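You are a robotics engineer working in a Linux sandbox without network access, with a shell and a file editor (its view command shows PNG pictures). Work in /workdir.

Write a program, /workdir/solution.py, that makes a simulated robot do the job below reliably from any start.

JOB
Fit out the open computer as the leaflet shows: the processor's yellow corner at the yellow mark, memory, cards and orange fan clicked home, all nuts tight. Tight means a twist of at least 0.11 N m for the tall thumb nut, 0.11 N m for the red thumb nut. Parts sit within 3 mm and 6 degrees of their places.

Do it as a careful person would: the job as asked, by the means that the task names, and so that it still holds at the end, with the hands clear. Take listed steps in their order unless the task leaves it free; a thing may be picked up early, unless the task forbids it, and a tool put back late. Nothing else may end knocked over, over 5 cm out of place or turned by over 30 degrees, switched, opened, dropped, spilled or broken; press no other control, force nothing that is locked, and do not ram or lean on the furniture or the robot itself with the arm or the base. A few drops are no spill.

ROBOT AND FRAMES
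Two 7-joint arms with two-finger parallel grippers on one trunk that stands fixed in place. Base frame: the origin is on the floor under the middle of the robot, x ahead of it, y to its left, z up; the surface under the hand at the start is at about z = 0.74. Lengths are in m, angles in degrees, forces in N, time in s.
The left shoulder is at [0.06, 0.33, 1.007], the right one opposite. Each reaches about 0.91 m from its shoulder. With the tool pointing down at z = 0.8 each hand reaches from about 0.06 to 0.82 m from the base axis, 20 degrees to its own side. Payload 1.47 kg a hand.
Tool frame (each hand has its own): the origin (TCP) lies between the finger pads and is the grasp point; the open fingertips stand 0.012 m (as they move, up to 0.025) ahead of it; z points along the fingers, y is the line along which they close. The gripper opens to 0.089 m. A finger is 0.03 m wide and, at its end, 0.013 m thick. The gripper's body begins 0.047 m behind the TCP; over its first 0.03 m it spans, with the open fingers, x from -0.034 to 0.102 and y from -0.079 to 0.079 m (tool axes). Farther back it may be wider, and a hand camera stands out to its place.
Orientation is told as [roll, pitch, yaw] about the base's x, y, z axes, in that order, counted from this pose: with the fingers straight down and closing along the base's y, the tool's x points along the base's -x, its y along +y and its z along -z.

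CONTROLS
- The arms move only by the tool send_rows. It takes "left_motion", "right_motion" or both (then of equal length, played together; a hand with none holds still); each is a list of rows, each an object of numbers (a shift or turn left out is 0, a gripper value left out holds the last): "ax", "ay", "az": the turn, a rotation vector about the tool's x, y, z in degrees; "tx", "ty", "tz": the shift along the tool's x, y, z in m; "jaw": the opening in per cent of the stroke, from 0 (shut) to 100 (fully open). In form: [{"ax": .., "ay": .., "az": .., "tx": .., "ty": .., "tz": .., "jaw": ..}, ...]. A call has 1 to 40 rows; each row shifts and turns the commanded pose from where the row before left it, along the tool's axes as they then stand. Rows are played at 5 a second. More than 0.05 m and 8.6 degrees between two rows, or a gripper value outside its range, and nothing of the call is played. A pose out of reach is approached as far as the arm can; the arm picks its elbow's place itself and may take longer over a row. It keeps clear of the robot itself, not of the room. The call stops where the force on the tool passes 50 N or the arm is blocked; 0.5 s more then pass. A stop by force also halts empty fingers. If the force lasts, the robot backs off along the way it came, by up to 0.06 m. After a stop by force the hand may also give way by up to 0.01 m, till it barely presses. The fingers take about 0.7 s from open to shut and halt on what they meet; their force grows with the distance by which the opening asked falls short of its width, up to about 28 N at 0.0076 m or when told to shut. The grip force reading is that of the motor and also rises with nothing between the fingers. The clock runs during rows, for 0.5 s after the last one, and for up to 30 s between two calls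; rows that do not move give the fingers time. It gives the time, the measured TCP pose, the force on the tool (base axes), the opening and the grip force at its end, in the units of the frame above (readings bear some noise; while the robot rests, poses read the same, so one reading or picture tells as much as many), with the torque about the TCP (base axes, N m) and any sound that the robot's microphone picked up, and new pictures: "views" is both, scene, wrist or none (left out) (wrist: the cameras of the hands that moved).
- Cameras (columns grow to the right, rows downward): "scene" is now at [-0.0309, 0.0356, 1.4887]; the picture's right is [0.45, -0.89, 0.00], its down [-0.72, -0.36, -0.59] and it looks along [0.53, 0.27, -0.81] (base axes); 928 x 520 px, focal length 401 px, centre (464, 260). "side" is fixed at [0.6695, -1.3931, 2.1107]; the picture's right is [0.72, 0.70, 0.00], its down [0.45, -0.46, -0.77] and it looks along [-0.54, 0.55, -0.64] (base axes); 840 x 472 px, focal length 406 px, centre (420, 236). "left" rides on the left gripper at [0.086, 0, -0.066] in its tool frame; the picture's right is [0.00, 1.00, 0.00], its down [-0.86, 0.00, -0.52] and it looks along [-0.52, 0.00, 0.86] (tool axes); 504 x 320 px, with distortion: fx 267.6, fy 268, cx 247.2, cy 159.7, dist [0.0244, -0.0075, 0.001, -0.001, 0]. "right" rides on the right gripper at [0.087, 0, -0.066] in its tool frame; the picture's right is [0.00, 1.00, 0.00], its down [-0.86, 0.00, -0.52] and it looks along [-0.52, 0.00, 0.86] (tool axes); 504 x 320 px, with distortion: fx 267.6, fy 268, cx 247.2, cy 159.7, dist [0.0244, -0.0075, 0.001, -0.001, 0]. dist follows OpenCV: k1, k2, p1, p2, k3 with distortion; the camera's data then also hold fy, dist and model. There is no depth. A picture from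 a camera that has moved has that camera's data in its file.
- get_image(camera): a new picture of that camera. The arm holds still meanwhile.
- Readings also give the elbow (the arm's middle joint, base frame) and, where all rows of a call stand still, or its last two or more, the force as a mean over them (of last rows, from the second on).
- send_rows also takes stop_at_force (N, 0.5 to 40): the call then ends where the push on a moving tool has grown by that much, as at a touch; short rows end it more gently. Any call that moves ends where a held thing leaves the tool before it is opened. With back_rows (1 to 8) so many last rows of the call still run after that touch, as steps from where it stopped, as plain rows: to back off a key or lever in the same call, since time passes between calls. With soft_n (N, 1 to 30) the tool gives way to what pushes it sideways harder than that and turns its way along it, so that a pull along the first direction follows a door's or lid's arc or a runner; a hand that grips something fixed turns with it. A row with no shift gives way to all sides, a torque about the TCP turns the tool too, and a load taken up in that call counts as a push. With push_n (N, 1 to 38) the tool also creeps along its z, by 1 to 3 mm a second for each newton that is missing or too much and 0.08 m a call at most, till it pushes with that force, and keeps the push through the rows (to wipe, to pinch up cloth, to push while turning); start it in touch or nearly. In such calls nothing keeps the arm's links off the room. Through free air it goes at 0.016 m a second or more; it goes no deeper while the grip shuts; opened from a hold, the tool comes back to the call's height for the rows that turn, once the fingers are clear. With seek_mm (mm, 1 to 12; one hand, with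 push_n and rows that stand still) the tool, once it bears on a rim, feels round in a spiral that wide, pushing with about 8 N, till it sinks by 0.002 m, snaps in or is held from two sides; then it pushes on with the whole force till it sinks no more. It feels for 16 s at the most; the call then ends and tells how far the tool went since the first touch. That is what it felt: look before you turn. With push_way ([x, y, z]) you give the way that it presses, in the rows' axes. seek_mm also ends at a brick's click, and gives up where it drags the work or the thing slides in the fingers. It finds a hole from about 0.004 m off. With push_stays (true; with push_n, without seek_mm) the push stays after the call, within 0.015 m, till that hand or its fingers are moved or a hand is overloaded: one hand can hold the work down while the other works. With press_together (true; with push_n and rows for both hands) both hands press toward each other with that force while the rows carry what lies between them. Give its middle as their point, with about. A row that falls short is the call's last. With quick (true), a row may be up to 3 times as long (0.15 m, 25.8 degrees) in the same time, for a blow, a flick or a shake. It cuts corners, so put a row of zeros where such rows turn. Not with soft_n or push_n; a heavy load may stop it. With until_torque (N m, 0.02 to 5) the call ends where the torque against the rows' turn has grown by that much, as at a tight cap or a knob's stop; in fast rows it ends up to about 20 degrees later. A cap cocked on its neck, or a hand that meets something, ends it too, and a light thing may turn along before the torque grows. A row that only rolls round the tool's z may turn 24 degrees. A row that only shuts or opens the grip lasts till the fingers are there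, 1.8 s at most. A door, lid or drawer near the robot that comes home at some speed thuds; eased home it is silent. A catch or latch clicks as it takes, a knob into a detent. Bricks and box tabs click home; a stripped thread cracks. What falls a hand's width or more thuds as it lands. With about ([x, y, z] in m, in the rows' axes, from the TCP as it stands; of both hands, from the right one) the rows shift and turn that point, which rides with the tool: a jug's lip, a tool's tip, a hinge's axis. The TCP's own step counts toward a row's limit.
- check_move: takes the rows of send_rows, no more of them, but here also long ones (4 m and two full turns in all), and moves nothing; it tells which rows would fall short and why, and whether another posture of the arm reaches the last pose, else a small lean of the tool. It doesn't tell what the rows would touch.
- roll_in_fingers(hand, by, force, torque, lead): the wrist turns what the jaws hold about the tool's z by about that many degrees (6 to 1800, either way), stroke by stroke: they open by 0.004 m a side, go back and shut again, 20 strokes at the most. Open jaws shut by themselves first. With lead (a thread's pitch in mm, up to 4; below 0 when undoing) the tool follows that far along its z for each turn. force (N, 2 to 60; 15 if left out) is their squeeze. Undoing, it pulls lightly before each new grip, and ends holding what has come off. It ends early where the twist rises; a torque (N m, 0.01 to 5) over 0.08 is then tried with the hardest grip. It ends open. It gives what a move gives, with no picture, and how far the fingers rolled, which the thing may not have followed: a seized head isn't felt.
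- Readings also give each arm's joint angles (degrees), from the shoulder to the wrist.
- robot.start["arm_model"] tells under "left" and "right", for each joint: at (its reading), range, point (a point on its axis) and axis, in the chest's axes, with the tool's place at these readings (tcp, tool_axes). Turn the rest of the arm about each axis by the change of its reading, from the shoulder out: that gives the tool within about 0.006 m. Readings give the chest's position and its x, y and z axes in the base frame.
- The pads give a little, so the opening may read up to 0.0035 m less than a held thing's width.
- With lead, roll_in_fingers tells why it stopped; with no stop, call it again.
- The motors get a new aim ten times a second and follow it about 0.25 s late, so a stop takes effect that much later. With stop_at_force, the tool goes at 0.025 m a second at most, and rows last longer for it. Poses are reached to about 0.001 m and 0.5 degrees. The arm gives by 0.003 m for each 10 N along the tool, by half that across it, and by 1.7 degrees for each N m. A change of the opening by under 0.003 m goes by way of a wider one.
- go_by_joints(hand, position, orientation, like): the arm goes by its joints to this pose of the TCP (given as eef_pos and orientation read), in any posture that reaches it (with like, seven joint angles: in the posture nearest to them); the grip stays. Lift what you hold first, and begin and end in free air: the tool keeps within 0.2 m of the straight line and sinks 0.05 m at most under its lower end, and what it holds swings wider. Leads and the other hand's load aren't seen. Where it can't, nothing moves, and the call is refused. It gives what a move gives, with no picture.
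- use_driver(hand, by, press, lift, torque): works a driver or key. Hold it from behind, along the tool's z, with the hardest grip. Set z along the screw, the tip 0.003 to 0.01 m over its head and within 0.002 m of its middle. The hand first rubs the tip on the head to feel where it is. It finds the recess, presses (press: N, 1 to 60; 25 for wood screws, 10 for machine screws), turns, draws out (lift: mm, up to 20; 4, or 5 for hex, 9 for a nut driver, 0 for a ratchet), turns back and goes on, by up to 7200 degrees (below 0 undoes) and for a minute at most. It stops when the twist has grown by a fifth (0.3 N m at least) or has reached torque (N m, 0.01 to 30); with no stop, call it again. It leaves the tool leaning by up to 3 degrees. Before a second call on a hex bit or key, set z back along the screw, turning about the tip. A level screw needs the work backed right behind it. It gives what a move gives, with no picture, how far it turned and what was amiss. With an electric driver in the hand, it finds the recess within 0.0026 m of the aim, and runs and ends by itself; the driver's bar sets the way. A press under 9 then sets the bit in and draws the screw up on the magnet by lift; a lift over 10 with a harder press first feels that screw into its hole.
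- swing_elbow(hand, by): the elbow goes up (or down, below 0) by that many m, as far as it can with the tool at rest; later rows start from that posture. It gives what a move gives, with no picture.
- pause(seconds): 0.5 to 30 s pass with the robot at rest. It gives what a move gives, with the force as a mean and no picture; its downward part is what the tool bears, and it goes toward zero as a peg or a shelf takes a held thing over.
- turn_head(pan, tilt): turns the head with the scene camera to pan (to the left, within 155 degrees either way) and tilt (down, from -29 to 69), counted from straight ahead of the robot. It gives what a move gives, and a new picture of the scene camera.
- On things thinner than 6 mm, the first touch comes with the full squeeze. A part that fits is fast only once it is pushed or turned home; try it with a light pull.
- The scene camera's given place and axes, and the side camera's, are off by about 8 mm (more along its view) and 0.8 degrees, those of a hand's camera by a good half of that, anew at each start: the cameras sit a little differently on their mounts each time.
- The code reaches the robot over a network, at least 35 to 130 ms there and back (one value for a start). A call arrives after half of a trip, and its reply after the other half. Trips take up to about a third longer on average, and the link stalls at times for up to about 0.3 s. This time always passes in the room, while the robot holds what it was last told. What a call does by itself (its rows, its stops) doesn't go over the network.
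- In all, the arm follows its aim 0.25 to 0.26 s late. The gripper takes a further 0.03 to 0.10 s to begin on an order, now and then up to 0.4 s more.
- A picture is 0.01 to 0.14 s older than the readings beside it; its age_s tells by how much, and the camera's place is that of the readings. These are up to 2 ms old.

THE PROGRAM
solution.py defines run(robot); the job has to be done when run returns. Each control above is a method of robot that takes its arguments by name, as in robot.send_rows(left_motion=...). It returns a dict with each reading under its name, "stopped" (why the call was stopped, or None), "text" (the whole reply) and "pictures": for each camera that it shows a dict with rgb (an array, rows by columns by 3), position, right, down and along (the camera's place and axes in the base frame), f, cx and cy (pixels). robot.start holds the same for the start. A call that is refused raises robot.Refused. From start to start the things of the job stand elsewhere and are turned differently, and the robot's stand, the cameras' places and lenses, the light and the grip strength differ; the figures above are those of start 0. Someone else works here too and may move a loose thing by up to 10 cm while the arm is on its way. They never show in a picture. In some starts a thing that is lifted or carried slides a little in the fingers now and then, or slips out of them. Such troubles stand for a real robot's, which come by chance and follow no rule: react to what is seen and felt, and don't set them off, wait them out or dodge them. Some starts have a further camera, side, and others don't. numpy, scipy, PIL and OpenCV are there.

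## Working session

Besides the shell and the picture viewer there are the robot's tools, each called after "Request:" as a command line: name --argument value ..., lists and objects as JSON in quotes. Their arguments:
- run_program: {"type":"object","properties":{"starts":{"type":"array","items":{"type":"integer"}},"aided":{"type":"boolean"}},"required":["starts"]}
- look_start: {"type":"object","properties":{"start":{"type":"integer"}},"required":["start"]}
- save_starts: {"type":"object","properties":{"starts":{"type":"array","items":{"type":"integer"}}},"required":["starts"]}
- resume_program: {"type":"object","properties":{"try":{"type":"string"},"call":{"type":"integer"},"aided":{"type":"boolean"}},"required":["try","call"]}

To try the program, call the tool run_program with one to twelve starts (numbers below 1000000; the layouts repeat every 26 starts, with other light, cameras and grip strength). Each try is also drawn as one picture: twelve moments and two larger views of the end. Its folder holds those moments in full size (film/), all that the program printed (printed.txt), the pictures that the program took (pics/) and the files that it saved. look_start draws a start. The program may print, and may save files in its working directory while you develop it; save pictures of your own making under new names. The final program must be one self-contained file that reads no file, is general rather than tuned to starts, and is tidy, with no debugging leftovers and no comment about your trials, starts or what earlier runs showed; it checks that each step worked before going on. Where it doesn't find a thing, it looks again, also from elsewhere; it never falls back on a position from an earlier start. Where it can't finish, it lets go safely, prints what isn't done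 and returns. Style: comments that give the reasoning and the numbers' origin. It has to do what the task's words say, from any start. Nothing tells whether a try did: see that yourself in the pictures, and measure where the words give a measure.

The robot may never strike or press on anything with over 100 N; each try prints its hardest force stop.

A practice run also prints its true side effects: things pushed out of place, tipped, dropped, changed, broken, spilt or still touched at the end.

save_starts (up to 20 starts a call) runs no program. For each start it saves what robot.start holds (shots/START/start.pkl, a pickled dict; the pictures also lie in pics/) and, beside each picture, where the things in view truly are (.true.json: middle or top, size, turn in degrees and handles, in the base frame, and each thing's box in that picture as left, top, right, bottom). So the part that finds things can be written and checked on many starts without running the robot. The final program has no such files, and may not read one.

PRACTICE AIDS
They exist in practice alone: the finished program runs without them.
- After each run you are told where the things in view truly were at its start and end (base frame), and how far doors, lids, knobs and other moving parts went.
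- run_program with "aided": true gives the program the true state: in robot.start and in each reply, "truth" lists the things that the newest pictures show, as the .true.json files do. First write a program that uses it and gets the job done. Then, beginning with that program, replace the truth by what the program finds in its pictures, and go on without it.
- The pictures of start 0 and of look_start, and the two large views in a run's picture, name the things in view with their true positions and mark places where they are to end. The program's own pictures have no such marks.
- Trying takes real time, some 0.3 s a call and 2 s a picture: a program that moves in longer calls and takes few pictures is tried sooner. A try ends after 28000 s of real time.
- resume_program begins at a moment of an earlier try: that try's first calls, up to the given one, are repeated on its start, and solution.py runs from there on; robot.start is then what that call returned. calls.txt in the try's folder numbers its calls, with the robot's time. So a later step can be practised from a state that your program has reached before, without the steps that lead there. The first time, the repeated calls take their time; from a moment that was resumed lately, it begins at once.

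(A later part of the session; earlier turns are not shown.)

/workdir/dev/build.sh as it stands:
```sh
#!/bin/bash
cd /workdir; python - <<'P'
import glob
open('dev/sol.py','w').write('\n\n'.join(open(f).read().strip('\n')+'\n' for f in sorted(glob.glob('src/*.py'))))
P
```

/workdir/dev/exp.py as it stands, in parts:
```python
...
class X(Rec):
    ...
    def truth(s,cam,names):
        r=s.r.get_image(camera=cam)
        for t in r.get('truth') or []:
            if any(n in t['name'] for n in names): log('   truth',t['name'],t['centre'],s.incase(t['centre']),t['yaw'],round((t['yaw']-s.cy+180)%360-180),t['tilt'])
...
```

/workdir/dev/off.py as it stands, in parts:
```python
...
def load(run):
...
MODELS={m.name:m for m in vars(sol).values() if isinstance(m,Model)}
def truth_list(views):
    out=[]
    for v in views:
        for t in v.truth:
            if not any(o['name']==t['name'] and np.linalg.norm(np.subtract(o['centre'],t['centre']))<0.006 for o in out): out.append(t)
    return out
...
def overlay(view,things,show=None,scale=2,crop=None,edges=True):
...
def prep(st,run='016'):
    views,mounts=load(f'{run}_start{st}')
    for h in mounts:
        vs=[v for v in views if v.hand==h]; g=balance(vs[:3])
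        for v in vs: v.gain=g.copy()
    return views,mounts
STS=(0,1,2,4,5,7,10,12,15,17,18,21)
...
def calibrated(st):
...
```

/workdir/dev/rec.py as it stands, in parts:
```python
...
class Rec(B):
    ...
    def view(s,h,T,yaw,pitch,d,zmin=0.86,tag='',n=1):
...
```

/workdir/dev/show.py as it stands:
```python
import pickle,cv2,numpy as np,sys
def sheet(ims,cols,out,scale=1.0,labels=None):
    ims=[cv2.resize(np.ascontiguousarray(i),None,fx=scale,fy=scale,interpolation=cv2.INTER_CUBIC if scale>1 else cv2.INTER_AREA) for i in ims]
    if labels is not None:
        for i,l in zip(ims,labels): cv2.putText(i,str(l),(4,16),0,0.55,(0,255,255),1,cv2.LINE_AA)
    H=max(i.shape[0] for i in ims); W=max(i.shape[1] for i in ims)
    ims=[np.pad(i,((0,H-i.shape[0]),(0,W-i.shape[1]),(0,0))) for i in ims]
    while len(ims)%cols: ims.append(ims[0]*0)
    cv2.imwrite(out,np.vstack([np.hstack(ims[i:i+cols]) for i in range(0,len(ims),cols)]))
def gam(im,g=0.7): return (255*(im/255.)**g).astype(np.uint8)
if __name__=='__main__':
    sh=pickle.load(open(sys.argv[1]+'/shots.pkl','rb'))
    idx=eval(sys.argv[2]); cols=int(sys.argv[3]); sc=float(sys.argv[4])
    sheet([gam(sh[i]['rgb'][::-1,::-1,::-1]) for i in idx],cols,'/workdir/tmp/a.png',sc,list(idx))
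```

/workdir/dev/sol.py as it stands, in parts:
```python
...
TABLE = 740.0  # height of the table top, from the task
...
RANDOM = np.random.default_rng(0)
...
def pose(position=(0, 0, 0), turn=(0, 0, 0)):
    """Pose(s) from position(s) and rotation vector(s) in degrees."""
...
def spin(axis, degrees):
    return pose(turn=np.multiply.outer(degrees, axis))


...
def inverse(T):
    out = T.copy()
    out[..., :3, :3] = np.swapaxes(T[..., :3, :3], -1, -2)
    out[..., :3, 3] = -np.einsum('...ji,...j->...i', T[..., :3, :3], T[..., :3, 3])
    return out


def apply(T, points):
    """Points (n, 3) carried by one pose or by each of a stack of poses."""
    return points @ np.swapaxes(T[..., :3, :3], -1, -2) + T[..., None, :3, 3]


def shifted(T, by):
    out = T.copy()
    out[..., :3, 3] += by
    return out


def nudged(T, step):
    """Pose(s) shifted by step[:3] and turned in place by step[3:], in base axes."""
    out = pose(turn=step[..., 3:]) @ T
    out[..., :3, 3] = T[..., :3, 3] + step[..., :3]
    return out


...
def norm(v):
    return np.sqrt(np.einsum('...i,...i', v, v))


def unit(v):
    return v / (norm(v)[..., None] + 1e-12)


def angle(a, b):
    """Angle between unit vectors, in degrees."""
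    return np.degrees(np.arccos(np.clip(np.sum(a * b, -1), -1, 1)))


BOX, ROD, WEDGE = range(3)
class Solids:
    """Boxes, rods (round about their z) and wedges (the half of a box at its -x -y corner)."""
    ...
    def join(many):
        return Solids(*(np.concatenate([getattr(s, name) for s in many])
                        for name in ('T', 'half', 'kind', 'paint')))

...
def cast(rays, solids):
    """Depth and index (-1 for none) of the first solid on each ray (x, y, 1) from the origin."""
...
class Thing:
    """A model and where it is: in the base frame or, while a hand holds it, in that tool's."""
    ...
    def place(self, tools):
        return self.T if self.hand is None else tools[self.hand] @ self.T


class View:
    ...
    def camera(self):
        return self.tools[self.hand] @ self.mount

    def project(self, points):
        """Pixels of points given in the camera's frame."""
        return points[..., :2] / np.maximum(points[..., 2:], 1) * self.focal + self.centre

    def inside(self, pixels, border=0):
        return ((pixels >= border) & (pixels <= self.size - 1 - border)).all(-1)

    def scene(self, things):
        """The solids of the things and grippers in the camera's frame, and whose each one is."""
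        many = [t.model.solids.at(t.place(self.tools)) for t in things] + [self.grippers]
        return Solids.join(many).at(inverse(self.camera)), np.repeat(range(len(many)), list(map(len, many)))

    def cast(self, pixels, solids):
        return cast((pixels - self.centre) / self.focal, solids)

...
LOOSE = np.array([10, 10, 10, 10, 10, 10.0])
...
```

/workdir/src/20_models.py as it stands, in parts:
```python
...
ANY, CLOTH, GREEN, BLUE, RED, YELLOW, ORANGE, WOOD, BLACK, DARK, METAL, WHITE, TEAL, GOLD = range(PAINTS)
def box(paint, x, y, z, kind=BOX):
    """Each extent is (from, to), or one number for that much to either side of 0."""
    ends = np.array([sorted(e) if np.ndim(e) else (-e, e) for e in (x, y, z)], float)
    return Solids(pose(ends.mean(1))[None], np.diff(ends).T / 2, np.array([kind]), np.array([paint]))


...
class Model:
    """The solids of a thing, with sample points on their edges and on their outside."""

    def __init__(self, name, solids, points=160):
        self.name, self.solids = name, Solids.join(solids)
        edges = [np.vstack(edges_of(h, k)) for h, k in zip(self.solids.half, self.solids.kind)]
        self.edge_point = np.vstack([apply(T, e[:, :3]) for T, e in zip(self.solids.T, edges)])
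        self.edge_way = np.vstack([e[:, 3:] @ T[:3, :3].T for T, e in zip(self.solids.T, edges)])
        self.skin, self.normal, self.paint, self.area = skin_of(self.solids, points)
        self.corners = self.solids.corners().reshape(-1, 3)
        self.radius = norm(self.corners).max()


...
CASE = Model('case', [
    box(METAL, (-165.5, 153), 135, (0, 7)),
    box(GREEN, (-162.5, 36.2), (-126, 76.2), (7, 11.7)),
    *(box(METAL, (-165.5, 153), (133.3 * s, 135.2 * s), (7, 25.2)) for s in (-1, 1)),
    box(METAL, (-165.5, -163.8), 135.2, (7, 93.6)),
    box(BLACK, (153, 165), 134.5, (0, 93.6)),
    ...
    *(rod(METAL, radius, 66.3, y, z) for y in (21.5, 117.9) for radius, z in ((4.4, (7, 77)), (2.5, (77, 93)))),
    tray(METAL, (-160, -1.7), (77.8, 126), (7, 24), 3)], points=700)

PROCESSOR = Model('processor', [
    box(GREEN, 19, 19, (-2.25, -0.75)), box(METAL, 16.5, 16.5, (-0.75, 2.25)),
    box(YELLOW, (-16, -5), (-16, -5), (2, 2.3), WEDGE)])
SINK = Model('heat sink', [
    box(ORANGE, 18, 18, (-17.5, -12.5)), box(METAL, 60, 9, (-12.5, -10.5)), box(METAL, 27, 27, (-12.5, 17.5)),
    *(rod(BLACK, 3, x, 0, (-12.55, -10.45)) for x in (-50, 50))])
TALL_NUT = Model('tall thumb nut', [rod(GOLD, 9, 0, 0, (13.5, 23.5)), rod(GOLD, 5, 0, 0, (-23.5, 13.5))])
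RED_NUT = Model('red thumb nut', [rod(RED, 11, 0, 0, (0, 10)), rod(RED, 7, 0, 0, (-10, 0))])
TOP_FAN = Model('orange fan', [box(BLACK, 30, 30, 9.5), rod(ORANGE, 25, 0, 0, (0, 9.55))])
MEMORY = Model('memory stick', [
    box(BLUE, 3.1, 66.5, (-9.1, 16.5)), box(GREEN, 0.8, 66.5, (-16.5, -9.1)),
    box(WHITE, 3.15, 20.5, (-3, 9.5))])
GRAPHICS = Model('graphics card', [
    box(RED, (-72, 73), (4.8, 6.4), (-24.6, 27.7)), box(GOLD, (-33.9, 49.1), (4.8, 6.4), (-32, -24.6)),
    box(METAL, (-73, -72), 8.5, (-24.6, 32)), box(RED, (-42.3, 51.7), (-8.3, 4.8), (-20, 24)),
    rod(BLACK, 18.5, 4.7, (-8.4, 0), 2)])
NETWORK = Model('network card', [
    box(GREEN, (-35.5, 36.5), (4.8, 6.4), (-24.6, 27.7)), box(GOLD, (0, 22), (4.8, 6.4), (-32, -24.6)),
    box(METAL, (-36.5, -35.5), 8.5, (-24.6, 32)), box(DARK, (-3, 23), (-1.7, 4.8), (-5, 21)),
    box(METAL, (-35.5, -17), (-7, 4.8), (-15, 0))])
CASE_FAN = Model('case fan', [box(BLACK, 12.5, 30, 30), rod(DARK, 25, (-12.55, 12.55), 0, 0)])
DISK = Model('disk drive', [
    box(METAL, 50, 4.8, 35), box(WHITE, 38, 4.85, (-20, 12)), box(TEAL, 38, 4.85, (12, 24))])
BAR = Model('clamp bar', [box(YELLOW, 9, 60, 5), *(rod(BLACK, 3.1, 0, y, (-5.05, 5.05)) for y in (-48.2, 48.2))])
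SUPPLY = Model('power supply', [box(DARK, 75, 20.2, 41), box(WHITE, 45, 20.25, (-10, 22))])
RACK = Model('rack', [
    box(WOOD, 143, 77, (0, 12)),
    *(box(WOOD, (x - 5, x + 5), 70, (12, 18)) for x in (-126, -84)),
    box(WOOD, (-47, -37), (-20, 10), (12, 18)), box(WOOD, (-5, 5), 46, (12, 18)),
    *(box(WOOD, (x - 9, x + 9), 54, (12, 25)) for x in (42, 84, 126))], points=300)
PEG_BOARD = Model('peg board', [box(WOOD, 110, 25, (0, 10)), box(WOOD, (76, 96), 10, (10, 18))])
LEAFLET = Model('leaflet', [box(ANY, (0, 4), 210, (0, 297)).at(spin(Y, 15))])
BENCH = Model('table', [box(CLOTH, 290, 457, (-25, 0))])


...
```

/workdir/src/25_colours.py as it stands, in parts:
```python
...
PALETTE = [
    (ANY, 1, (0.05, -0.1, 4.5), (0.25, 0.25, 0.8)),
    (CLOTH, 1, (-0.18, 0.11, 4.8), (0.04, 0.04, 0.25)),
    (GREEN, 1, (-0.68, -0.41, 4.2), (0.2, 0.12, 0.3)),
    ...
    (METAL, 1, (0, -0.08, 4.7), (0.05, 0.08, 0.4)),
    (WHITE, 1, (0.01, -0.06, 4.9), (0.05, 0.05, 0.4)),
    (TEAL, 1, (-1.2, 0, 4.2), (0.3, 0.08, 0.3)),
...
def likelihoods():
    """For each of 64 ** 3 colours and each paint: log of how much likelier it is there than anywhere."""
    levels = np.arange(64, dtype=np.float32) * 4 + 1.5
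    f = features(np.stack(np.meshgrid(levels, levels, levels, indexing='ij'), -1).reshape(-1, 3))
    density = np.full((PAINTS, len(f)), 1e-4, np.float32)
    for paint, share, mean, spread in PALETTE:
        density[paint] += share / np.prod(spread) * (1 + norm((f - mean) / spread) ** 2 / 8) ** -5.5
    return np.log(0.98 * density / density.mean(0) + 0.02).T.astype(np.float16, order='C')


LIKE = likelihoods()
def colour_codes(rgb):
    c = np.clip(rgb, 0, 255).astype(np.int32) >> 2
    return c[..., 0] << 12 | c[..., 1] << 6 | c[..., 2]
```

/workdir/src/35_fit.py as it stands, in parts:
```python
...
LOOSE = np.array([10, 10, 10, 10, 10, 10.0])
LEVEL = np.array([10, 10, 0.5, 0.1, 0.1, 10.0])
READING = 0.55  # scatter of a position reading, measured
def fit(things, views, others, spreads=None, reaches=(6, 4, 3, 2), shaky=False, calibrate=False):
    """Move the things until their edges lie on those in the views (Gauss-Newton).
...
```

```bash
cd /workdir && cat > src/40_search.py <<'E'
class Canvas:
    """A view at half size, painted over with the known things, to tell what is not yet explained."""

    def __init__(self, view, things):
        self.view = view
        self.pixels, colours = view.grid(2)
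        self.shape = tuple((view.size[::-1] + 1) // 2)
        self.codes = colour_codes(colours * view.gain)
        solids, owner = view.scene([t for t in things if t.T is not None])
        self.depth, hit = view.cast(self.pixels, solids)
        self.depth[np.append(owner, -1)[hit] == owner[-1]] = 0  # nothing counts where a gripper is
        self.now = LIKE[self.codes, np.append(solids.paint, ANY)[hit]].astype(np.float32)

    def paint(self, thing, keep=False):
        """How much better the picture is explained with the thing in it, and on how many pixels."""
        solids = thing.model.solids.at(inverse(self.view.camera) @ thing.place(self.view.tools))
        corners = self.view.project(solids.corners().reshape(-1, 3))
        low, high = np.clip([corners.min(0) / 2, corners.max(0) / 2 + 1], 0, self.shape[::-1]).astype(int)
        at = np.add.outer(np.arange(low[1], high[1]) * self.shape[1], np.arange(low[0], high[0])).ravel()
        depth, hit = self.view.cast(self.pixels[at], solids)
        shows = (hit >= 0) & (depth < self.depth[at] + 0.5)
        at, like = at[shows], LIKE[self.codes[at[shows]], solids.paint[hit[shows]]].astype(np.float32)
        gain = np.sum(like - self.now[at])
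        if keep:
            self.depth[at], self.now[at] = depth[shows], like
        return gain, len(at)

    def gains(self, paints, blur):
        """For each of the paints, a blurred picture of what it would gain at each pixel."""
        return np.array([cv2.GaussianBlur(((LIKE[self.codes, p] - self.now) * (self.depth > 0)).reshape(self.shape),
                                          (0, 0), blur).ravel() for p in paints])

    def index(self, points):
        """The pixel of each point (camera's frame), and whether the point shows there."""
        pixels = self.view.project(points)
        at = ((pixels[..., 1] + 1).astype(int) >> 1) * self.shape[1] + ((pixels[..., 0] + 1).astype(int) >> 1)
        shows = self.view.inside(pixels, 1) & (points[..., 2] > 20)
        at *= shows
        return at, shows & (points[..., 2] < self.depth[at] + 6)


def votes(canvases, paints, points):
    """For each point, the mean gain of the best of the paints over the views that show it."""
    total, count = np.zeros((2, len(points)))
    for canvas in canvases:
        at, shows = canvas.index(apply(inverse(canvas.view.camera), points))
        total += canvas.gains(paints, 1).max(0)[at] * shows
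        count += shows
    return total / (count + 0.7)


def floor_grid(x, y, step=8):
    return np.stack(np.meshgrid(np.arange(*x, step), np.arange(*y, step), [TABLE], indexing='ij'), -1)[:, :, 0]


def find_table(views):
    """The table as the rectangle that holds the most of its colour."""
    grid = floor_grid((150, 1100), (-350, 1000))
    vote = votes([Canvas(v, []) for v in views], [CLOTH], grid.reshape(-1, 3)).reshape(grid.shape[:2])
    worth = np.where(vote > 0.7, 1, -0.1)
    spans = [slice(None)] * 2
    for axis in (1, 0, 1, 0):
        spans[axis] = slice(None)
        total = np.append(0, np.cumsum(worth[tuple(spans)].sum(1 - axis)))
        end = np.argmax(total - np.minimum.accumulate(total))
        spans[axis] = slice(total[:end + 1].argmin(), end)
    top = grid[tuple(spans)]
    x, y = np.array([top[0, 0, :2] - 4, top[-1, -1, :2] + 4]).T
    return Thing(Model('table', [box(CLOTH, x, y, (TABLE - 25, TABLE))], 1), np.eye(4))


def lowest(model, T):
    """Height of the model's lowest point."""
    solids = model.solids
    up = (T[..., None, 2:3, :3] @ solids.T[:, :3, :3])[..., 0, :] * solids.half
    down = np.where(solids.kind == ROD, norm(up[..., :2]) + np.abs(up[..., 2]), np.abs(up).sum(-1))
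    return (T[..., 2, :3] @ solids.T[:, :3, 3].T - down).min(-1) + T[..., 2, 3]


SIDES_UP = pose(turn=[0 * X, 180 * X, 90 * X, -90 * X, 90 * Y, -90 * Y])
HALF_TURNS = pose(turn=180 * np.eye(3))


def guesses(model, canvases, x, y, count):
    """Random poses, most of them at rest, about the places that have the model's paints."""
    grid = floor_grid(x, y)
    heights = np.array([4, 18, 36, 56])
    points = grid.reshape(-1, 3) + heights[:, None, None] * Z
    vote = votes(canvases, np.setdiff1d(model.paint, ANY), points.reshape(-1, 3)).reshape(-1, *grid.shape[:2]).max(0)
    vote = cv2.GaussianBlur(np.maximum(vote, 0), (0, 0), 0.3 + model.radius / 50)
    chance = (vote.ravel() + 1e-6) ** 4
    turn = np.tile(np.eye(4), (count, 1, 1))
    lift = np.zeros(count)
    if model.loose:
        turn[:count // 2] = SIDES_UP[RANDOM.integers(6, size=count // 2)]
        turn[:count // 5, :3, :3] = Rotation.random(count // 5, RANDOM).as_matrix()
        lift = RANDOM.choice([0, 0, 0, 6, 12, 12, 20, 30], count)
    T = spin(Z, RANDOM.uniform(0, 360, count)) @ turn
    spots = grid.reshape(-1, 3)[RANDOM.choice(len(chance), count, p=chance / chance.sum())]
    return shifted(T, spots + RANDOM.uniform(-4, 4, (count, 3)) * (1, 1, 0) + np.outer(lift - lowest(model, T), Z))


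def rough_worth(model, poses, canvases, maps, share):
    """What each pose would gain, in square mm and per view, from a share of the model's skin points."""
    count = int(len(model.skin) * share)
    skin, normal = model.skin[:count].astype(np.float32), model.normal[:count].astype(np.float32)
    paint = np.searchsorted(np.unique(model.paint), model.paint[:count])
    total, weight = np.zeros((2, len(poses)))
    for canvas, gains in zip(canvases, maps):
        T = (inverse(canvas.view.camera) @ poses).astype(np.float32)
        some = np.flatnonzero(canvas.view.inside(canvas.view.project(T[:, :3, 3]), -15) & (T[:, 2, 3] > 20))
        T = T[some]
        at, shows = canvas.index(apply(T, skin))
        eye = inverse(T)[:, :3, 3]
        facing = np.maximum(eye @ normal.T - np.sum(skin * normal, 1), 0) / norm(eye)[:, None]
        total[some] += np.sum(gains[paint, at] * shows * facing, 1) * 300 / norm(eye)
        weight[some] += 300 / norm(eye)
    sunk = np.maximum(TABLE - 3 - lowest(model, poses), 0)
    return total * model.area / share / (weight + 0.7) * np.exp(-sunk / 10)


def worth(thing, canvases):
    """The exact gain of the thing: in square mm and per view as above, and for each of its pixels."""
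    gain, pixels = np.array([c.paint(thing) for c in canvases]).T
    far = np.array([norm(c.view.camera[:3, 3] - thing.place(c.view.tools)[:3, 3]) for c in canvases])
    weight = 300 / far * (pixels > 0)
    area = (2 * far / canvases[0].view.focal[0]) ** 2
    return np.sum(gain * area * weight) / (weight.sum() + 0.7), gain.sum() / (pixels.sum() + 10)


def facing(thing, views, most=6):
    """The nearest of the views that have the thing in their picture."""
    spots = [(inverse(v.camera) @ thing.place(v.tools))[:3, 3] for v in views]
    order = np.argsort(norm(np.array(spots)))
    return [views[i] for i in order if spots[i][2] > 20
            and views[i].inside(views[i].project(spots[i]), -thing.model.radius * 150 / spots[i][2])][:most]


def search(model, canvases, others, x, y, count=3000):
    """The best place for one more thing of this model within the ranges x and y.

    Random guesses climb uphill, ever fewer and in ever finer steps; the last few are fitted by
    their edges.  Returns the thing, its gain for each pixel and its share of edges met.
    """
    T = guesses(model, canvases, x, y, count)
    step = np.array([1, 1, 0.6, 1, 1, 1] if model.loose else [1, 1, 0, 0, 0, 1])
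    step = step * np.repeat([2 + model.radius / 15, 3 + 200 / model.radius], 3)
    for keep, rounds, blur, share, size in ((120, 4, 2, 0.3, 1), (30, 7, 1.2, 0.6, 0.6), (8, 12, 0.6, 1, 0.3)):
        maps = [c.gains(np.unique(model.paint), blur) for c in canvases]
        value = rough_worth(model, T, canvases, maps, share)
        T = T[np.argsort(-value)[:keep]]
        if keep < 100:  # a thing may have been taken for itself turned round
            T = np.vstack([T, (T[:keep // 6, None] @ HALF_TURNS[0 if model.loose else 2:]).reshape(-1, 4, 4)])
        for _ in range(rounds):
            steps = RANDOM.normal(size=(len(T), 8, 6)) * step * size * (RANDOM.random((len(T), 8, 6)) < 0.5)
            steps[:, 0] = 0
            tries = nudged(T[:, None], steps)
            value = rough_worth(model, tries.reshape(-1, 4, 4), canvases, maps, share).reshape(len(T), -1)
            T = tries[np.arange(len(T)), value.argmax(1)]
        T = T[np.argsort(-value.max(1))]
    views, found = [c.view for c in canvases], []
    for guess in T:
        if len(found) < 3 and all(norm(apply(guess, model.corners) - apply(g, model.corners)).max() > 6
                                  for g, _ in found):
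            thing = Thing(model, guess)
            refit(thing, views, others)
            found.append((guess, thing))
    thing = max((t for _, t in found), key=lambda t: worth(t, canvases)[0])
    turns = np.vstack([spin(Z, [0, 90, 270]), HALF_TURNS]) if model.loose else spin(Z, [0, 180])
    thing = max((Thing(model, T) for T in thing.T @ turns), key=lambda t: worth(t, canvases)[0])
    met = refit(thing, views, others, (3, 2))
    return thing, worth(thing, canvases)[1], met


def at_rest(thing):
    """The pose nearest to the thing's own in which it rests level on the table."""
    axis = np.abs(thing.T[2, :3]).argmax() if thing.model.loose else 2
    up = thing.T[:3, axis] * np.sign(thing.T[2, axis])
    T = nudged(thing.T, np.append(0 * Z, unit(np.cross(up, Z)) * angle(up, Z)))
    return shifted(T, (TABLE - lowest(thing.model, T)) * Z)


def refit(thing, views, others, reaches=(6, 4, 3, 2)):
    """Fit one thing by its edges; one that nearly rests level on the table is taken to do so."""
    views = facing(thing, views)
    if thing.model.loose:
        met = fit([thing], views, others, reaches=reaches)[0]
        if norm(apply(thing.T, thing.model.corners) - apply(at_rest(thing), thing.model.corners)).max() > 2.5:
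            return met
        reaches = (2,)
    thing.T = at_rest(thing)
    return fit([thing], views, others, [LEVEL], reaches)[0]
E
python - <<'P'
s=open('/workdir/src/20_models.py').read()
s=s.replace('''    def __init__(self, name, solids, points=160):
        self.name, self.solids = name, Solids.join(solids)''','''    def __init__(self, name, solids, points=160, loose=True):
        self.name, self.solids, self.loose = name, Solids.join(solids), loose''')
s=s.replace("points=700)","points=700, loose=False)").replace("points=300)","points=300, loose=False)")
s=s.replace("box(WOOD, (76, 96), 10, (10, 18))])","box(WOOD, (76, 96), 10, (10, 18))], loose=False)")
s=s.replace("LEAFLET = Model('leaflet', [box(ANY, (0, 4), 210, (0, 297)).at(spin(Y, 15))])\nBENCH = Model('table', [box(CLOTH, 290, 457, (-25, 0))])\n","LEAFLET = Model('leaflet', [box(WHITE, (-4, 0), 210, (0, 297)).at(spin(Y, 20))], points=400, loose=False)\n")
open('/workdir/src/20_models.py','w').write(s)
s=open('/workdir/src/35_fit.py').read()
s=s.replace("LEVEL = np.array([10, 10, 0.5, 0.1, 0.1, 10.0])","LEVEL = np.array([10, 10, 0.01, 0.002, 0.002, 10])")
open('/workdir/src/35_fit.py','w').write(s)
s=open('/workdir/src/25_colours.py').read()
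s=s.replace("    (ANY, 1, (0.05, -0.1, 4.5), (0.25, 0.25, 0.8)),\n","")
s=s.replace("    return np.log(0.98","    density[ANY] = density[1:].mean(0)\n    return np.log(0.98")
open('/workdir/src/25_colours.py','w').write(s)
P
cat >> dev/off.py <<'E'
ORDER=[LEAFLET,RACK,PEG_BOARD,GRAPHICS,DISK,DISK,DISK,SUPPLY,MEMORY,MEMORY,NETWORK,TOP_FAN,SINK,CASE_FAN,CASE_FAN,BAR,TALL_NUT,TALL_NUT,RED_NUT,RED_NUT,PROCESSOR]
def versus(t,L):
    n='open computer case' if t.model is CASE else t.model.name
    c=[l for l in L if l['name']==n]
    tilt=angle(t.T[:3,2],Z); yaw=np.degrees(np.arctan2(t.T[1,0],t.T[0,0]))
    if not c: return f'at {t.T[:3,3]} yaw {yaw:.1f} tilt {tilt:.0f}'
    l=min(c,key=lambda l:norm(np.array(l['centre'])*1e3-t.T[:3,3]))
    return f"d {t.T[:3,3]-np.array(l['centre'])*1e3} yaw {yaw:.0f}/{l['yaw']:.0f} tilt {tilt:.0f}/{l['tilt']}"
def survey(st,order=ORDER,verbose=True):
    views,mounts=prep(st); L=truth_list(views); lv=[v for v in views if v.hand=='left']
    t0=time.process_time()
    table=find_table(lv); c=table.model.corners; x,y=np.array([c.min(0),c.max(0)]).T[:2]
    if verbose: print('start',st,'table',x,y)
    W=[table]
    hv=[v for v in lv if v.tag in('high','case')]
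    case,g,m=search(CASE,[Canvas(v,W) for v in hv[:3]],W,x,y); W.append(case)
    fit([case],hv,W,[LEVEL],reaches=(16,12,8,5),calibrate=True)
    fit([case],hv,W,[LEVEL],reaches=(4,3,2),shaky=True,calibrate=True)
    if verbose: print('case',round(g,2),round(m,2),versus(case,L),round(time.process_time()-t0,1))
    C=[Canvas(v,W) for v in lv if v.tag!='case']; res=[]
    for model in order:
        t0=time.process_time()
        t,g,m=search(model,C,W,x,y); W.append(t); res.append((t,g,m))
        for c in C: c.paint(t,True)
        if verbose: print(f'{model.name:15} {g:.2f} {m:.2f}',versus(t,L),round(time.process_time()-t0,1))
    return views,W,L,res
E
cat > tmp/t.py <<'E'
import sys; sys.path.insert(0,'/workdir/dev')
from off import *
views,W,L,res=survey(0)
sheet([overlay(views[i],W,scale=2) for i in (0,10,12,14)],2,'tmp/a.png',0.8)
E
time python tmp/t.py
```

```text
start 0 table [290. 882.] [-58. 870.]
case 4.45 0.39 d [  0.33  -0.64 -46.99] yaw -88/-88 tilt 0/0 7.8
leaflet         3.51 0.12 at [760.16 428.19 740.  ] yaw 10.3 tilt 0 1.7
rack            4.19 0.43 at [515.49 632.01 740.  ] yaw -0.8 tilt 0 1.7
peg board       5.64 0.74 at [665.75  79.76 740.  ] yaw 89.7 tilt 0 1.3
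graphics card   3.96 0.56 d [ 1.11 -2.22 -1.62] yaw -91/-91 tilt 1/0 1.9
disk drive      2.63 0.13 d [ 46.41   3.52 -33.35] yaw 75/-90 tilt 91/0 1.9
disk drive      4.26 0.13 d [  89.46 -102.59  -42.15] yaw -79/-90 tilt 90/0 1.8
disk drive      4.49 0.32 d [  91.72 -334.58  -44.  ] yaw 180/-90 tilt 89/0 1.6
power supply    2.56 0.46 d [ 0.26 -0.34 -0.  ] yaw -89/91 tilt 0/0 1.7
memory stick    1.24 0.15 d [ 273.92 -245.16    0.89] yaw 175/0 tilt 52/0 1.3
memory stick    0.88 0.43 d [ 268.54 -228.75  -17.64] yaw -179/0 tilt 122/0 1.0
network card    4.62 0.57 d [ 0.44 -0.99  1.41] yaw 58/58 tilt 92/90 1.0
orange fan      4.27 0.60 d [ 0.28 -0.68 -1.38] yaw -16/-106 tilt 1/0 1.5
heat sink       2.93 0.21 d [168.17 283.38  14.42] yaw -95/-2 tilt 13/0 1.6
case fan        2.46 0.56 d [-2.21 -0.55 -1.65] yaw 56/56 tilt 90/0 1.2
case fan        3.28 0.58 d [-0.05 -1.03 -2.13] yaw -3/-3 tilt 179/0 1.7
clamp bar       5.30 0.50 d [ 0.32  0.17 -0.04] yaw -1/-90 tilt 156/0 1.1
tall thumb nut  4.94 0.87 d [ 0.83 -0.84  0.5 ] yaw 150/115 tilt 0/0 1.2
tall thumb nut  4.52 0.86 d [-0.37 -0.84  0.5 ] yaw 102/130 tilt 0/0 1.1
red thumb nut   5.20 0.77 at [682.65  20.77 768.86] yaw -94.3 tilt 164 1.1
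red thumb nut   5.73 0.81 at [762.88 200.85 757.75] yaw 175.0 tilt 167 0.8
processor       4.09 0.62 d [126.9  390.95  28.74] yaw 177/142 tilt 134/39 0.7
real	0m40.885s
user	0m41.430s
sys	0m0.756s
```

View /workdir/tmp/a.png

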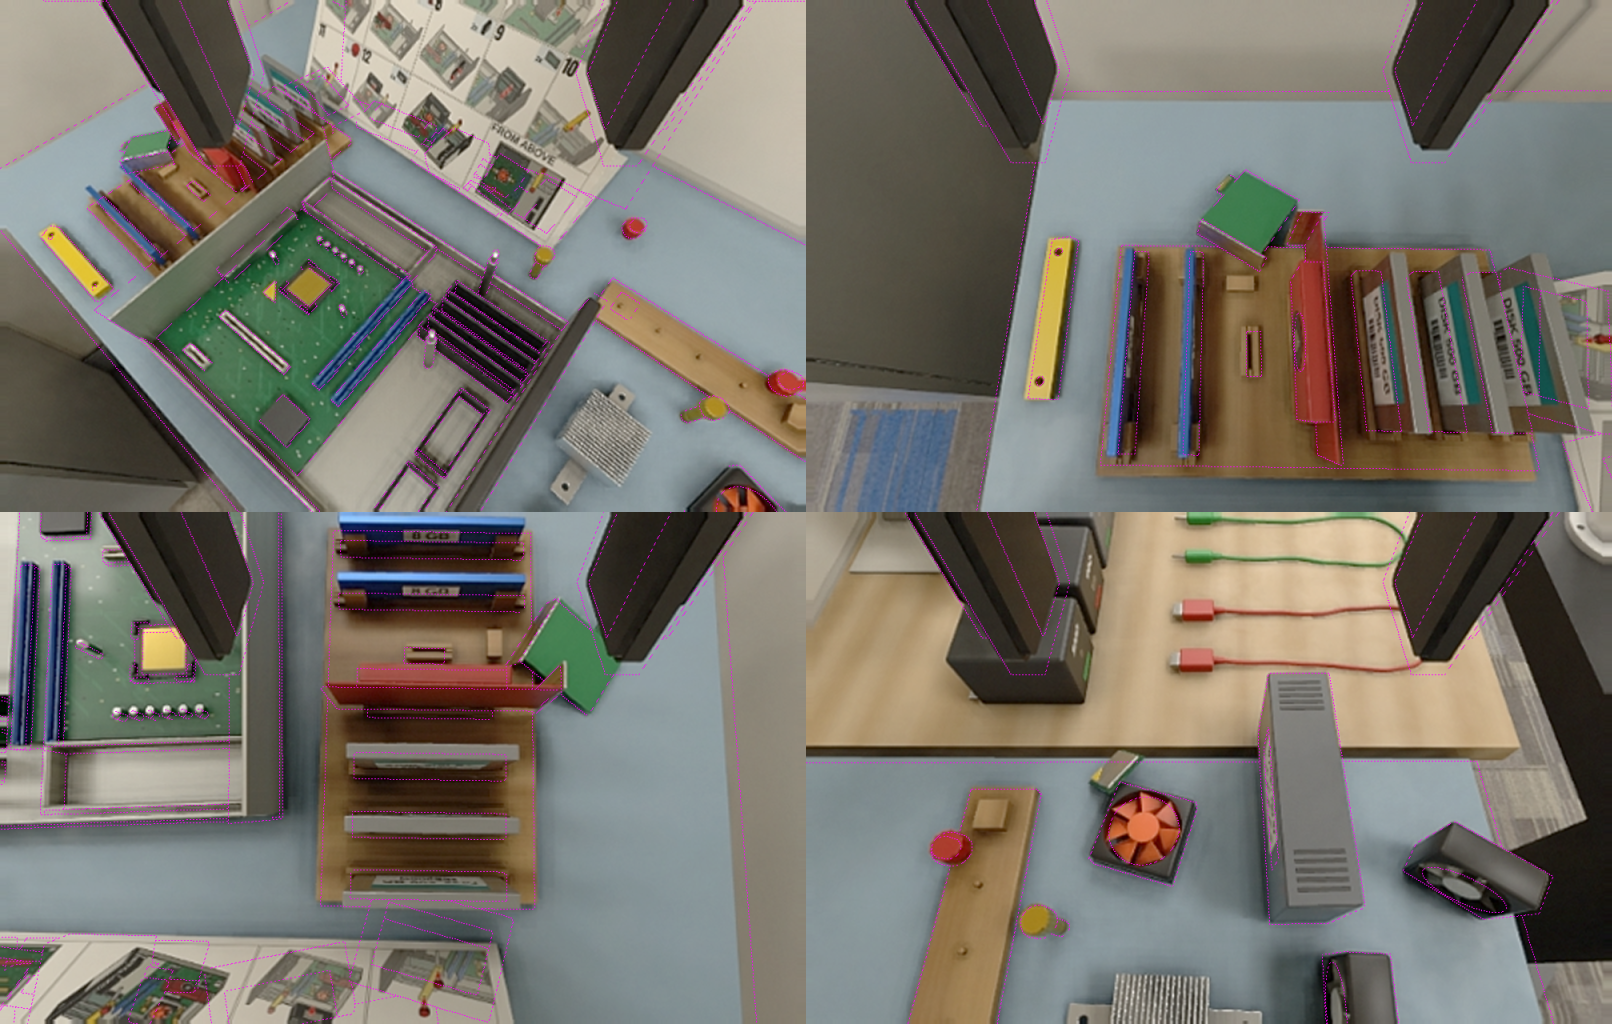

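```bash
cd /workdir && cat > tmp/t.py <<'E'
import sys; sys.path.insert(0,'/workdir/dev')
from off import *
views,mounts,T,case,cv=calibrated(0)
lv=[v for v in views if v.hand=='left']
sift=cv2.SIFT_create(contrastThreshold=0.02); F=[]
for v in lv:
    k,d=sift.detectAndCompute(cv2.cvtColor(gam(v.rgb),cv2.COLOR_RGB2GRAY),None); uv=np.array([x.pt for x in k])
    F.append((unit(np.c_[(uv-v.centre)/v.focal,np.ones(len(uv))]@v.camera[:3,:3].T),unit(d)))
P=[]
for i,j in itertools.combinations(range(len(lv)),2):
    S=F[i][1]@F[j][1].T; a=S.argmax(1); ok=(S.argmax(0)[a]==np.arange(len(a)))&(S.max(1)>0.9)
    r1,r2=F[i][0][ok],F[j][0][a[ok]]; bl=lv[j].camera[:3,3]-lv[i].camera[:3,3]; n=np.cross(r1,r2); nn=norm(n)
    t=(np.cross(bl,r2)*n).sum(1)/nn**2; p=lv[i].camera[:3,3]+r1*t[:,None]
    P.append(p[(np.abs(n@bl)/nn<1.5)&(nn>0.15)&(p[:,0]>680)&(p[:,0]<900)&(p[:,1]>230)&(p[:,1]<660)&(p[:,2]>745)])
P=np.vstack(P); 
for it in range(6):
    c=np.polyfit(P[:,2]-740,P[:,0],1); r=P[:,0]-np.polyval(c,P[:,2]-740); P=P[np.abs(r)<max(2,1.5*r.std())]
print(len(P),c,np.degrees(np.arctan(c[0])),P.min(0),P.max(0))
a=np.arctan(c[0]); ims=[]
g=np.stack(np.meshgrid(np.arange(720,160,-1.),np.arange(380,-40,-1.)),-1)
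pts=np.stack([c[1]+g[...,1]*np.sin(a),g[...,0],740+g[...,1]*np.cos(a)],-1)
for i in (0,2,8,12):
    v=lv[i]; px=v.project(apply(inverse(v.camera),pts.reshape(-1,3))).reshape(g.shape).astype(np.float32)
    im=gam(cv2.remap(v.rgb,px,None,cv2.INTER_LINEAR)[...,::-1]).copy(); im[::50,::4]=(0,0,255); im[::4,::50]=(0,0,255); ims.append(im)
ims[2]=gam(cv2.imread('shots/0/pics/'+[f for f in sorted(os.listdir('shots/0/pics')) if f.endswith('scene.png')][0]))[:420,180:740]
sheet(ims,2,'tmp/a.png')
E
time python tmp/t.py
```

```text
94 [  0.58 677.62] 30.186208567701225 [685.92 288.68 753.83] [744.38 633.48 852.61]
real	0m5.767s
user	0m6.185s
sys	0m0.368s
```

View /workdir/tmp/a.png

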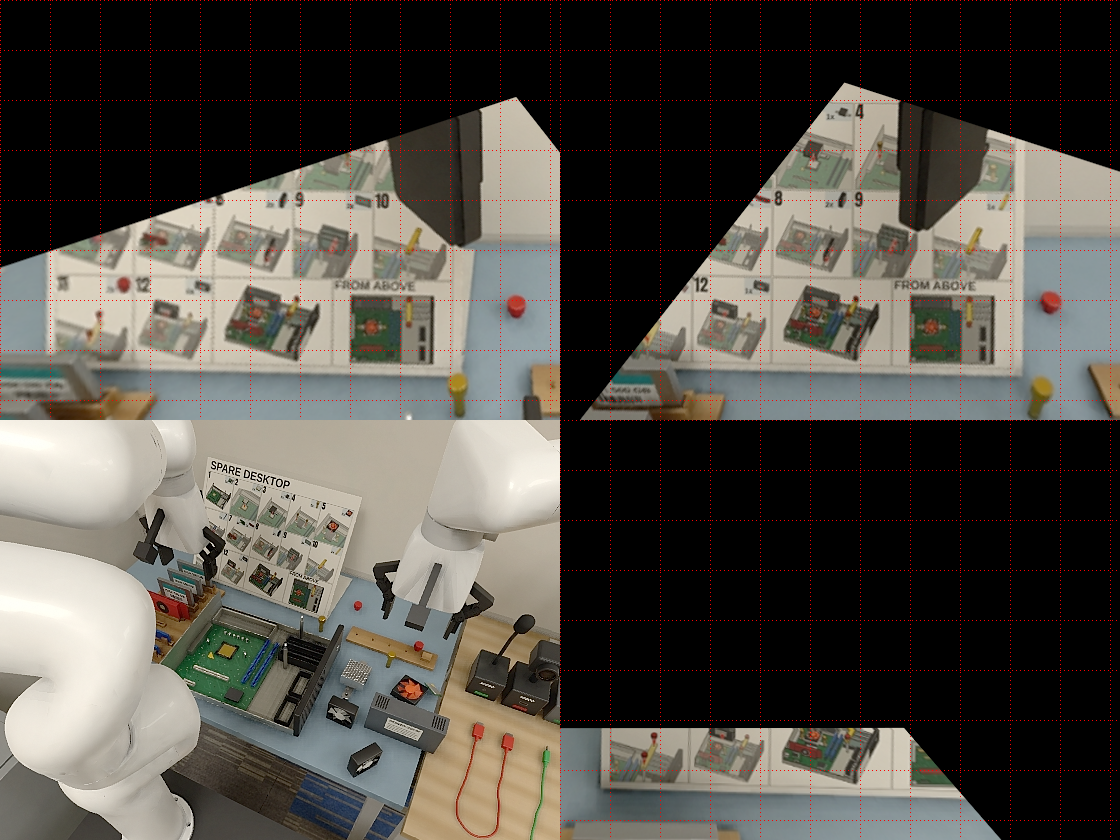

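```bash
cd /workdir && python - <<'P'
s=open('/workdir/src/20_models.py').read()
s=s.replace("[box(WHITE, (-4, 0), 210, (0, 297)).at(spin(Y, 20))], points=400","[box(WHITE, (0, 4), 209, (4, 340)).at(spin(Y, 30)), box(WHITE, (0, 180), 209, (0, 4))],\n                points=400")
s=s.replace("box(WOOD, 143, 77, (0, 12))","box(WOOD, 144, (-84, 77), (0, 12))")
open('/workdir/src/20_models.py','w').write(s)
s=open('/workdir/src/25_colours.py').read()
s=s.replace("    (WHITE, 1, (0.01, -0.06, 4.9), (0.05, 0.05, 0.4)),","    (WHITE, 0.7, (0.01, -0.06, 5), (0.05, 0.05, 0.3)), (WHITE, 0.3, (0.0, -0.1, 4.5), (0.25, 0.25, 0.5)),")
open('/workdir/src/25_colours.py','w').write(s)
P
cat >> dev/off.py <<'E'
def seeded(st):
    """world from the truth where upright, else by search"""
    views,mounts,T,case,cv=calibrated(st); lv=[v for v in views if v.hand=='left']
    table=find_table(lv); c=table.model.corners; x,y=np.array([c.min(0),c.max(0)]).T[:2]
    case.T=at_rest(case); fit([case],cv,T,[LEVEL],reaches=(4,3,2),shaky=True,calibrate=True)
    W=[table,case]+[t for t in T if t is not case and t.truth['tilt']==0 and t.model not in(PROCESSOR,)]
    C=[Canvas(v,W) for v in lv if v.tag!='case']; todo=list(ORDER)
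    for t in W[2:]: todo.remove(t.model)
    for model in todo:
        t,g,m=search(model,C,W,x,y); W.append(t)
        for c in C: c.paint(t,True)
    for t in W[2:]: refit(t,lv,W)
    joint(W,lv)
    return views,W
def is_level(t): return norm(apply(t.T,t.model.corners)-apply(at_rest(t),t.model.corners)).max()<0.3
def joint(W,lv,reaches=(3,2)):
    fit(W[1:],lv,W,[LEVEL if is_level(t) else LOOSE for t in W[1:]],reaches=reaches,shaky=True,calibrate=True)
def save_world(st,views,W):
    pickle.dump(dict(mounts={v.hand:v.mount for v in views},tools=[v.tools for v in views],table=W[0].model.corners,W=[(t.model.name,t.T) for t in W[1:]]),open(f'/workdir/tmp/w{st}.pkl','wb'))
def load_world(st):
    views,mounts=prep(st); d=pickle.load(open(f'/workdir/tmp/w{st}.pkl','rb'))
    for h in mounts: mounts[h][:]=d['mounts'][h]
    for v,t in zip(views,d['tools']): v.tools=t
    c=d['table']; W=[Thing(Model('table',[box(CLOTH,*np.array([c.min(0),c.max(0)]).T)],1),np.eye(4))]+[Thing(MODELS[n],T) for n,T in d['W']]
    return views,W
E
cat > tmp/t.py <<'E'
import sys; sys.path.insert(0,'/workdir/dev')
from off import *
for st in STS[int(sys.argv[1])::2]:
    views,W=seeded(st); save_world(st,views,W); L=truth_list(views)
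    print(st,W[0].model.corners[[0,-1],:2].ravel(),views[0].mount[:3,3],versus(W[1],L))
    for t in W[2:]:
        s=versus(t,L)
        if not t.model.loose or s.startswith('d') and max(abs(float(x)) for x in s.split('[')[1].split(']')[0].split())>3: print('   ',t.model.name,s)
E
time (python tmp/t.py 0 > tmp/o0 & python tmp/t.py 1 > tmp/o1; wait); cat tmp/o0 tmp/o1
```

```text
0 [298. -58. 882. 862.] [ 87.2    2.58 -63.48] d [  0.1   -0.87 -47.  ] yaw -88/-88 tilt 0/0
    leaflet at [684.3  468.78 740.  ] yaw -0.9 tilt 0
    rack at [515.55 634.11 740.  ] yaw -0.5 tilt 0
    peg board at [665.69  79.56 740.  ] yaw 90.1 tilt 0
    network card d [ 3.11  0.11 -0.09] yaw -122/58 tilt 87/90
2 [ 394. -106.  986.  814.] [ 91.3    0.49 -72.7 ] d [  0.46  -0.61 -47.  ] yaw -90/-90 tilt 0/0
    disk drive d [0.89 1.04 3.04] yaw -85/-85 tilt 3/0
    disk drive d [1.92 0.84 3.44] yaw -86/-85 tilt 3/0
    orange fan d [ 0.3  -0.63 -3.02] yaw -137/-137 tilt 4/0
    leaflet at [798.88 426.63 740.  ] yaw 0.2 tilt 0
    rack at [631.69 598.05 740.  ] yaw 4.6 tilt 0
    peg board at [770.7   26.96 740.  ] yaw 90.2 tilt 0
    processor d [170.52 218.09  -9.65] yaw -94/115 tilt 21/0
5 [ 242. -106.  834.  806.] [ 85.77   1.66 -61.19] d [ -0.2   0.1 -47. ] yaw -90/-90 tilt 0/0
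    case fan d [-3.54 -0.89 -3.69] yaw -4/-8 tilt 2/0
    leaflet at [646.26 414.52 740.  ] yaw -0.1 tilt 0
    rack at [480.84 625.83 740.  ] yaw 1.1 tilt 0
    peg board at [615.13  29.56 740.  ] yaw -89.9 tilt 0
10 [ 242. -106.  834.  806.] [ 86.24   4.12 -69.71] d [ -0.18  -0.52 -47.  ] yaw -90/-90 tilt 0/0
    case fan d [-0.12 -0.79 -3.21] yaw 140/139 tilt 1/0
    leaflet at [645.18 409.85 740.  ] yaw 0.0 tilt 0
    rack at [472.77 571.87 740.  ] yaw -0.3 tilt 0
    peg board at [615.51  29.5  740.  ] yaw 90.1 tilt 0
    red thumb nut d [ 65.41 -97.99  15.45] yaw 78/143 tilt 170/0
15 [ 298. -162.  882.  758.] [ 89.22   2.58 -70.5 ] d [  0.58  -0.31 -47.  ] yaw -87/-87 tilt 0/0
    leaflet at [751.4  432.51 740.  ] yaw -8.4 tilt 0
    rack at [515.37 546.71 740.  ] yaw 1.0 tilt 0
    peg board at [665.34 -20.55 740.  ] yaw -89.9 tilt 0
    processor d [235.24 268.47  -6.64] yaw -38/46 tilt 36/0
18 [ 298. -106.  882.  806.] [ 82.37  -1.06 -65.06] d [ -0.17   0.33 -47.  ] yaw 90/90 tilt 0/0
    case fan d [-1.96 -1.27 -3.32] yaw 89/89 tilt 2/0
    orange fan d [ 0.62 -1.26 -3.18] yaw -81/-81 tilt 2/0
    leaflet at [739.68 431.72 740.  ] yaw 0.4 tilt 0
    rack at [515.59 565.   740.  ] yaw -3.7 tilt 0
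    peg board at [665.92  29.19 740.  ] yaw 90.2 tilt 0
    network card d [179.13 -11.96   1.1 ] yaw 3/115 tilt 91/11
    processor d [-20.99 285.01  27.46] yaw -1/-35 tilt 23/0
1 [ 346. -114.  938.  806.] [ 85.88  -0.34 -60.07] d [  0.53  -0.67 -47.  ] yaw -91/-92 tilt 0/0
    disk drive d [0.49 0.26 3.31] yaw -90/-91 tilt 0/0
    case fan d [-3.08  0.18 -4.19] yaw -70/-72 tilt 2/0
    leaflet at [756.77 474.22 740.  ] yaw -7.4 tilt 0
    rack at [568.71 583.38 740.  ] yaw -0.5 tilt 0
    peg board at [720.83  52.21 740.  ] yaw -90.5 tilt 0
4 [ 298. -162.  890.  758.] [ 89.28  -0.56 -58.13] d [ -0.29  -0.78 -47.  ] yaw -95/-95 tilt 0/0
    leaflet at [755.66 409.69 740.  ] yaw -23.1 tilt 0
    rack at [520.95 553.33 740.  ] yaw -4.8 tilt 0
    peg board at [665.78 -20.49 740.  ] yaw 90.1 tilt 0
    red thumb nut d [ -45.85 -144.9     1.77] yaw 15/-143 tilt 173/0
    processor d [143.11 274.42  -7.34] yaw -76/-171 tilt 30/39
7 [ 346. -162.  938.  758.] [ 88.48   1.52 -71.59] d [  0.79   0.19 -47.  ] yaw -85/-86 tilt 0/0
    tall thumb nut d [ 6.7   0.19 -4.46] yaw -168/-168 tilt 4/0
    memory stick d [-0.8  -1.71  5.1 ] yaw 2/2 tilt 4/0
    leaflet at [761.08 426.25 740.  ] yaw -8.6 tilt 0
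    rack at [563.09 546.25 740.  ] yaw 1.8 tilt 0
    peg board at [716.04 -20.32 740.  ] yaw 90.2 tilt 0
    processor d [-39.5  274.83   9.2 ] yaw -98/139 tilt 41/0
12 [ 346. -114.  938.  806.] [ 83.59  -1.62 -69.45] d [  0.16  -0.55 -47.  ] yaw -95/-96 tilt 0/0
    heat sink d [ 3.09 -0.78 -0.08] yaw 82/82 tilt 4/0
    disk drive d [ 4.58  0.63 -2.17] yaw -95/-94 tilt 5/0
    orange fan d [ 0.74 -0.97 -3.12] yaw -133/-134 tilt 3/0
    red thumb nut d [ 6.63 -4.43 -8.56] yaw -110/-111 tilt 5/0
    leaflet at [750.21 426.82 740.  ] yaw -1.4 tilt 0
    rack at [578.33 592.8  740.  ] yaw -4.3 tilt 0
    peg board at [715.94  29.66 740.  ] yaw 90.3 tilt 0
    processor d [ 64.81 291.46   7.65] yaw -98/180 tilt 15/0
17 [ 394. -106.  986.  814.] [ 88.8   -0.92 -70.46] d [  1.34   0.07 -47.  ] yaw -90/-91 tilt 0/0
    disk drive d [0.19 1.22 4.02] yaw -89/-89 tilt 3/0
    disk drive d [-0.44  1.1   4.72] yaw -89/-89 tilt 4/0
    clamp bar d [1.37 0.15 4.01] yaw -174/96 tilt 1/0
    case fan d [-0.61 -0.33 -3.62] yaw -100/-97 tilt 1/0
    memory stick d [-0.32 -0.34  4.12] yaw 1/1 tilt 1/0
    memory stick d [-0.25  1.44  3.86] yaw 1/1 tilt 1/0
    leaflet at [802.43 420.3  740.  ] yaw -3.1 tilt 0
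    rack at [629.25 583.99 740.  ] yaw 1.4 tilt 0
    peg board at [765.37  31.78 740.  ] yaw -89.3 tilt 0
    network card d [-0.46 -1.34  7.3 ] yaw 13/13 tilt 94/90
    processor d [ 95.31 263.21   1.9 ] yaw -97/160 tilt 14/14
21 [ 298. -162.  882.  758.] [ 87.49  -0.29 -66.11] d [  0.61  -0.51 -47.  ] yaw -90/-91 tilt 0/0
    leaflet at [754.35 426.29 740.  ] yaw -21.0 tilt 0
    rack at [527.7 547.3 740. ] yaw 0.6 tilt 0
    peg board at [675.03 -31.22 740.  ] yaw 89.1 tilt 0
    network card d [-0.84 -1.23  3.27] yaw -158/-158 tilt 91/90
    red thumb nut d [ 4.05 -0.25 -1.  ] yaw -69/88 tilt 170/90
    processor d [ 78.29 318.82  30.2 ] yaw -119/136 tilt 35/0
real	1m26.950s
user	2m49.276s
sys	0m1.665s
```

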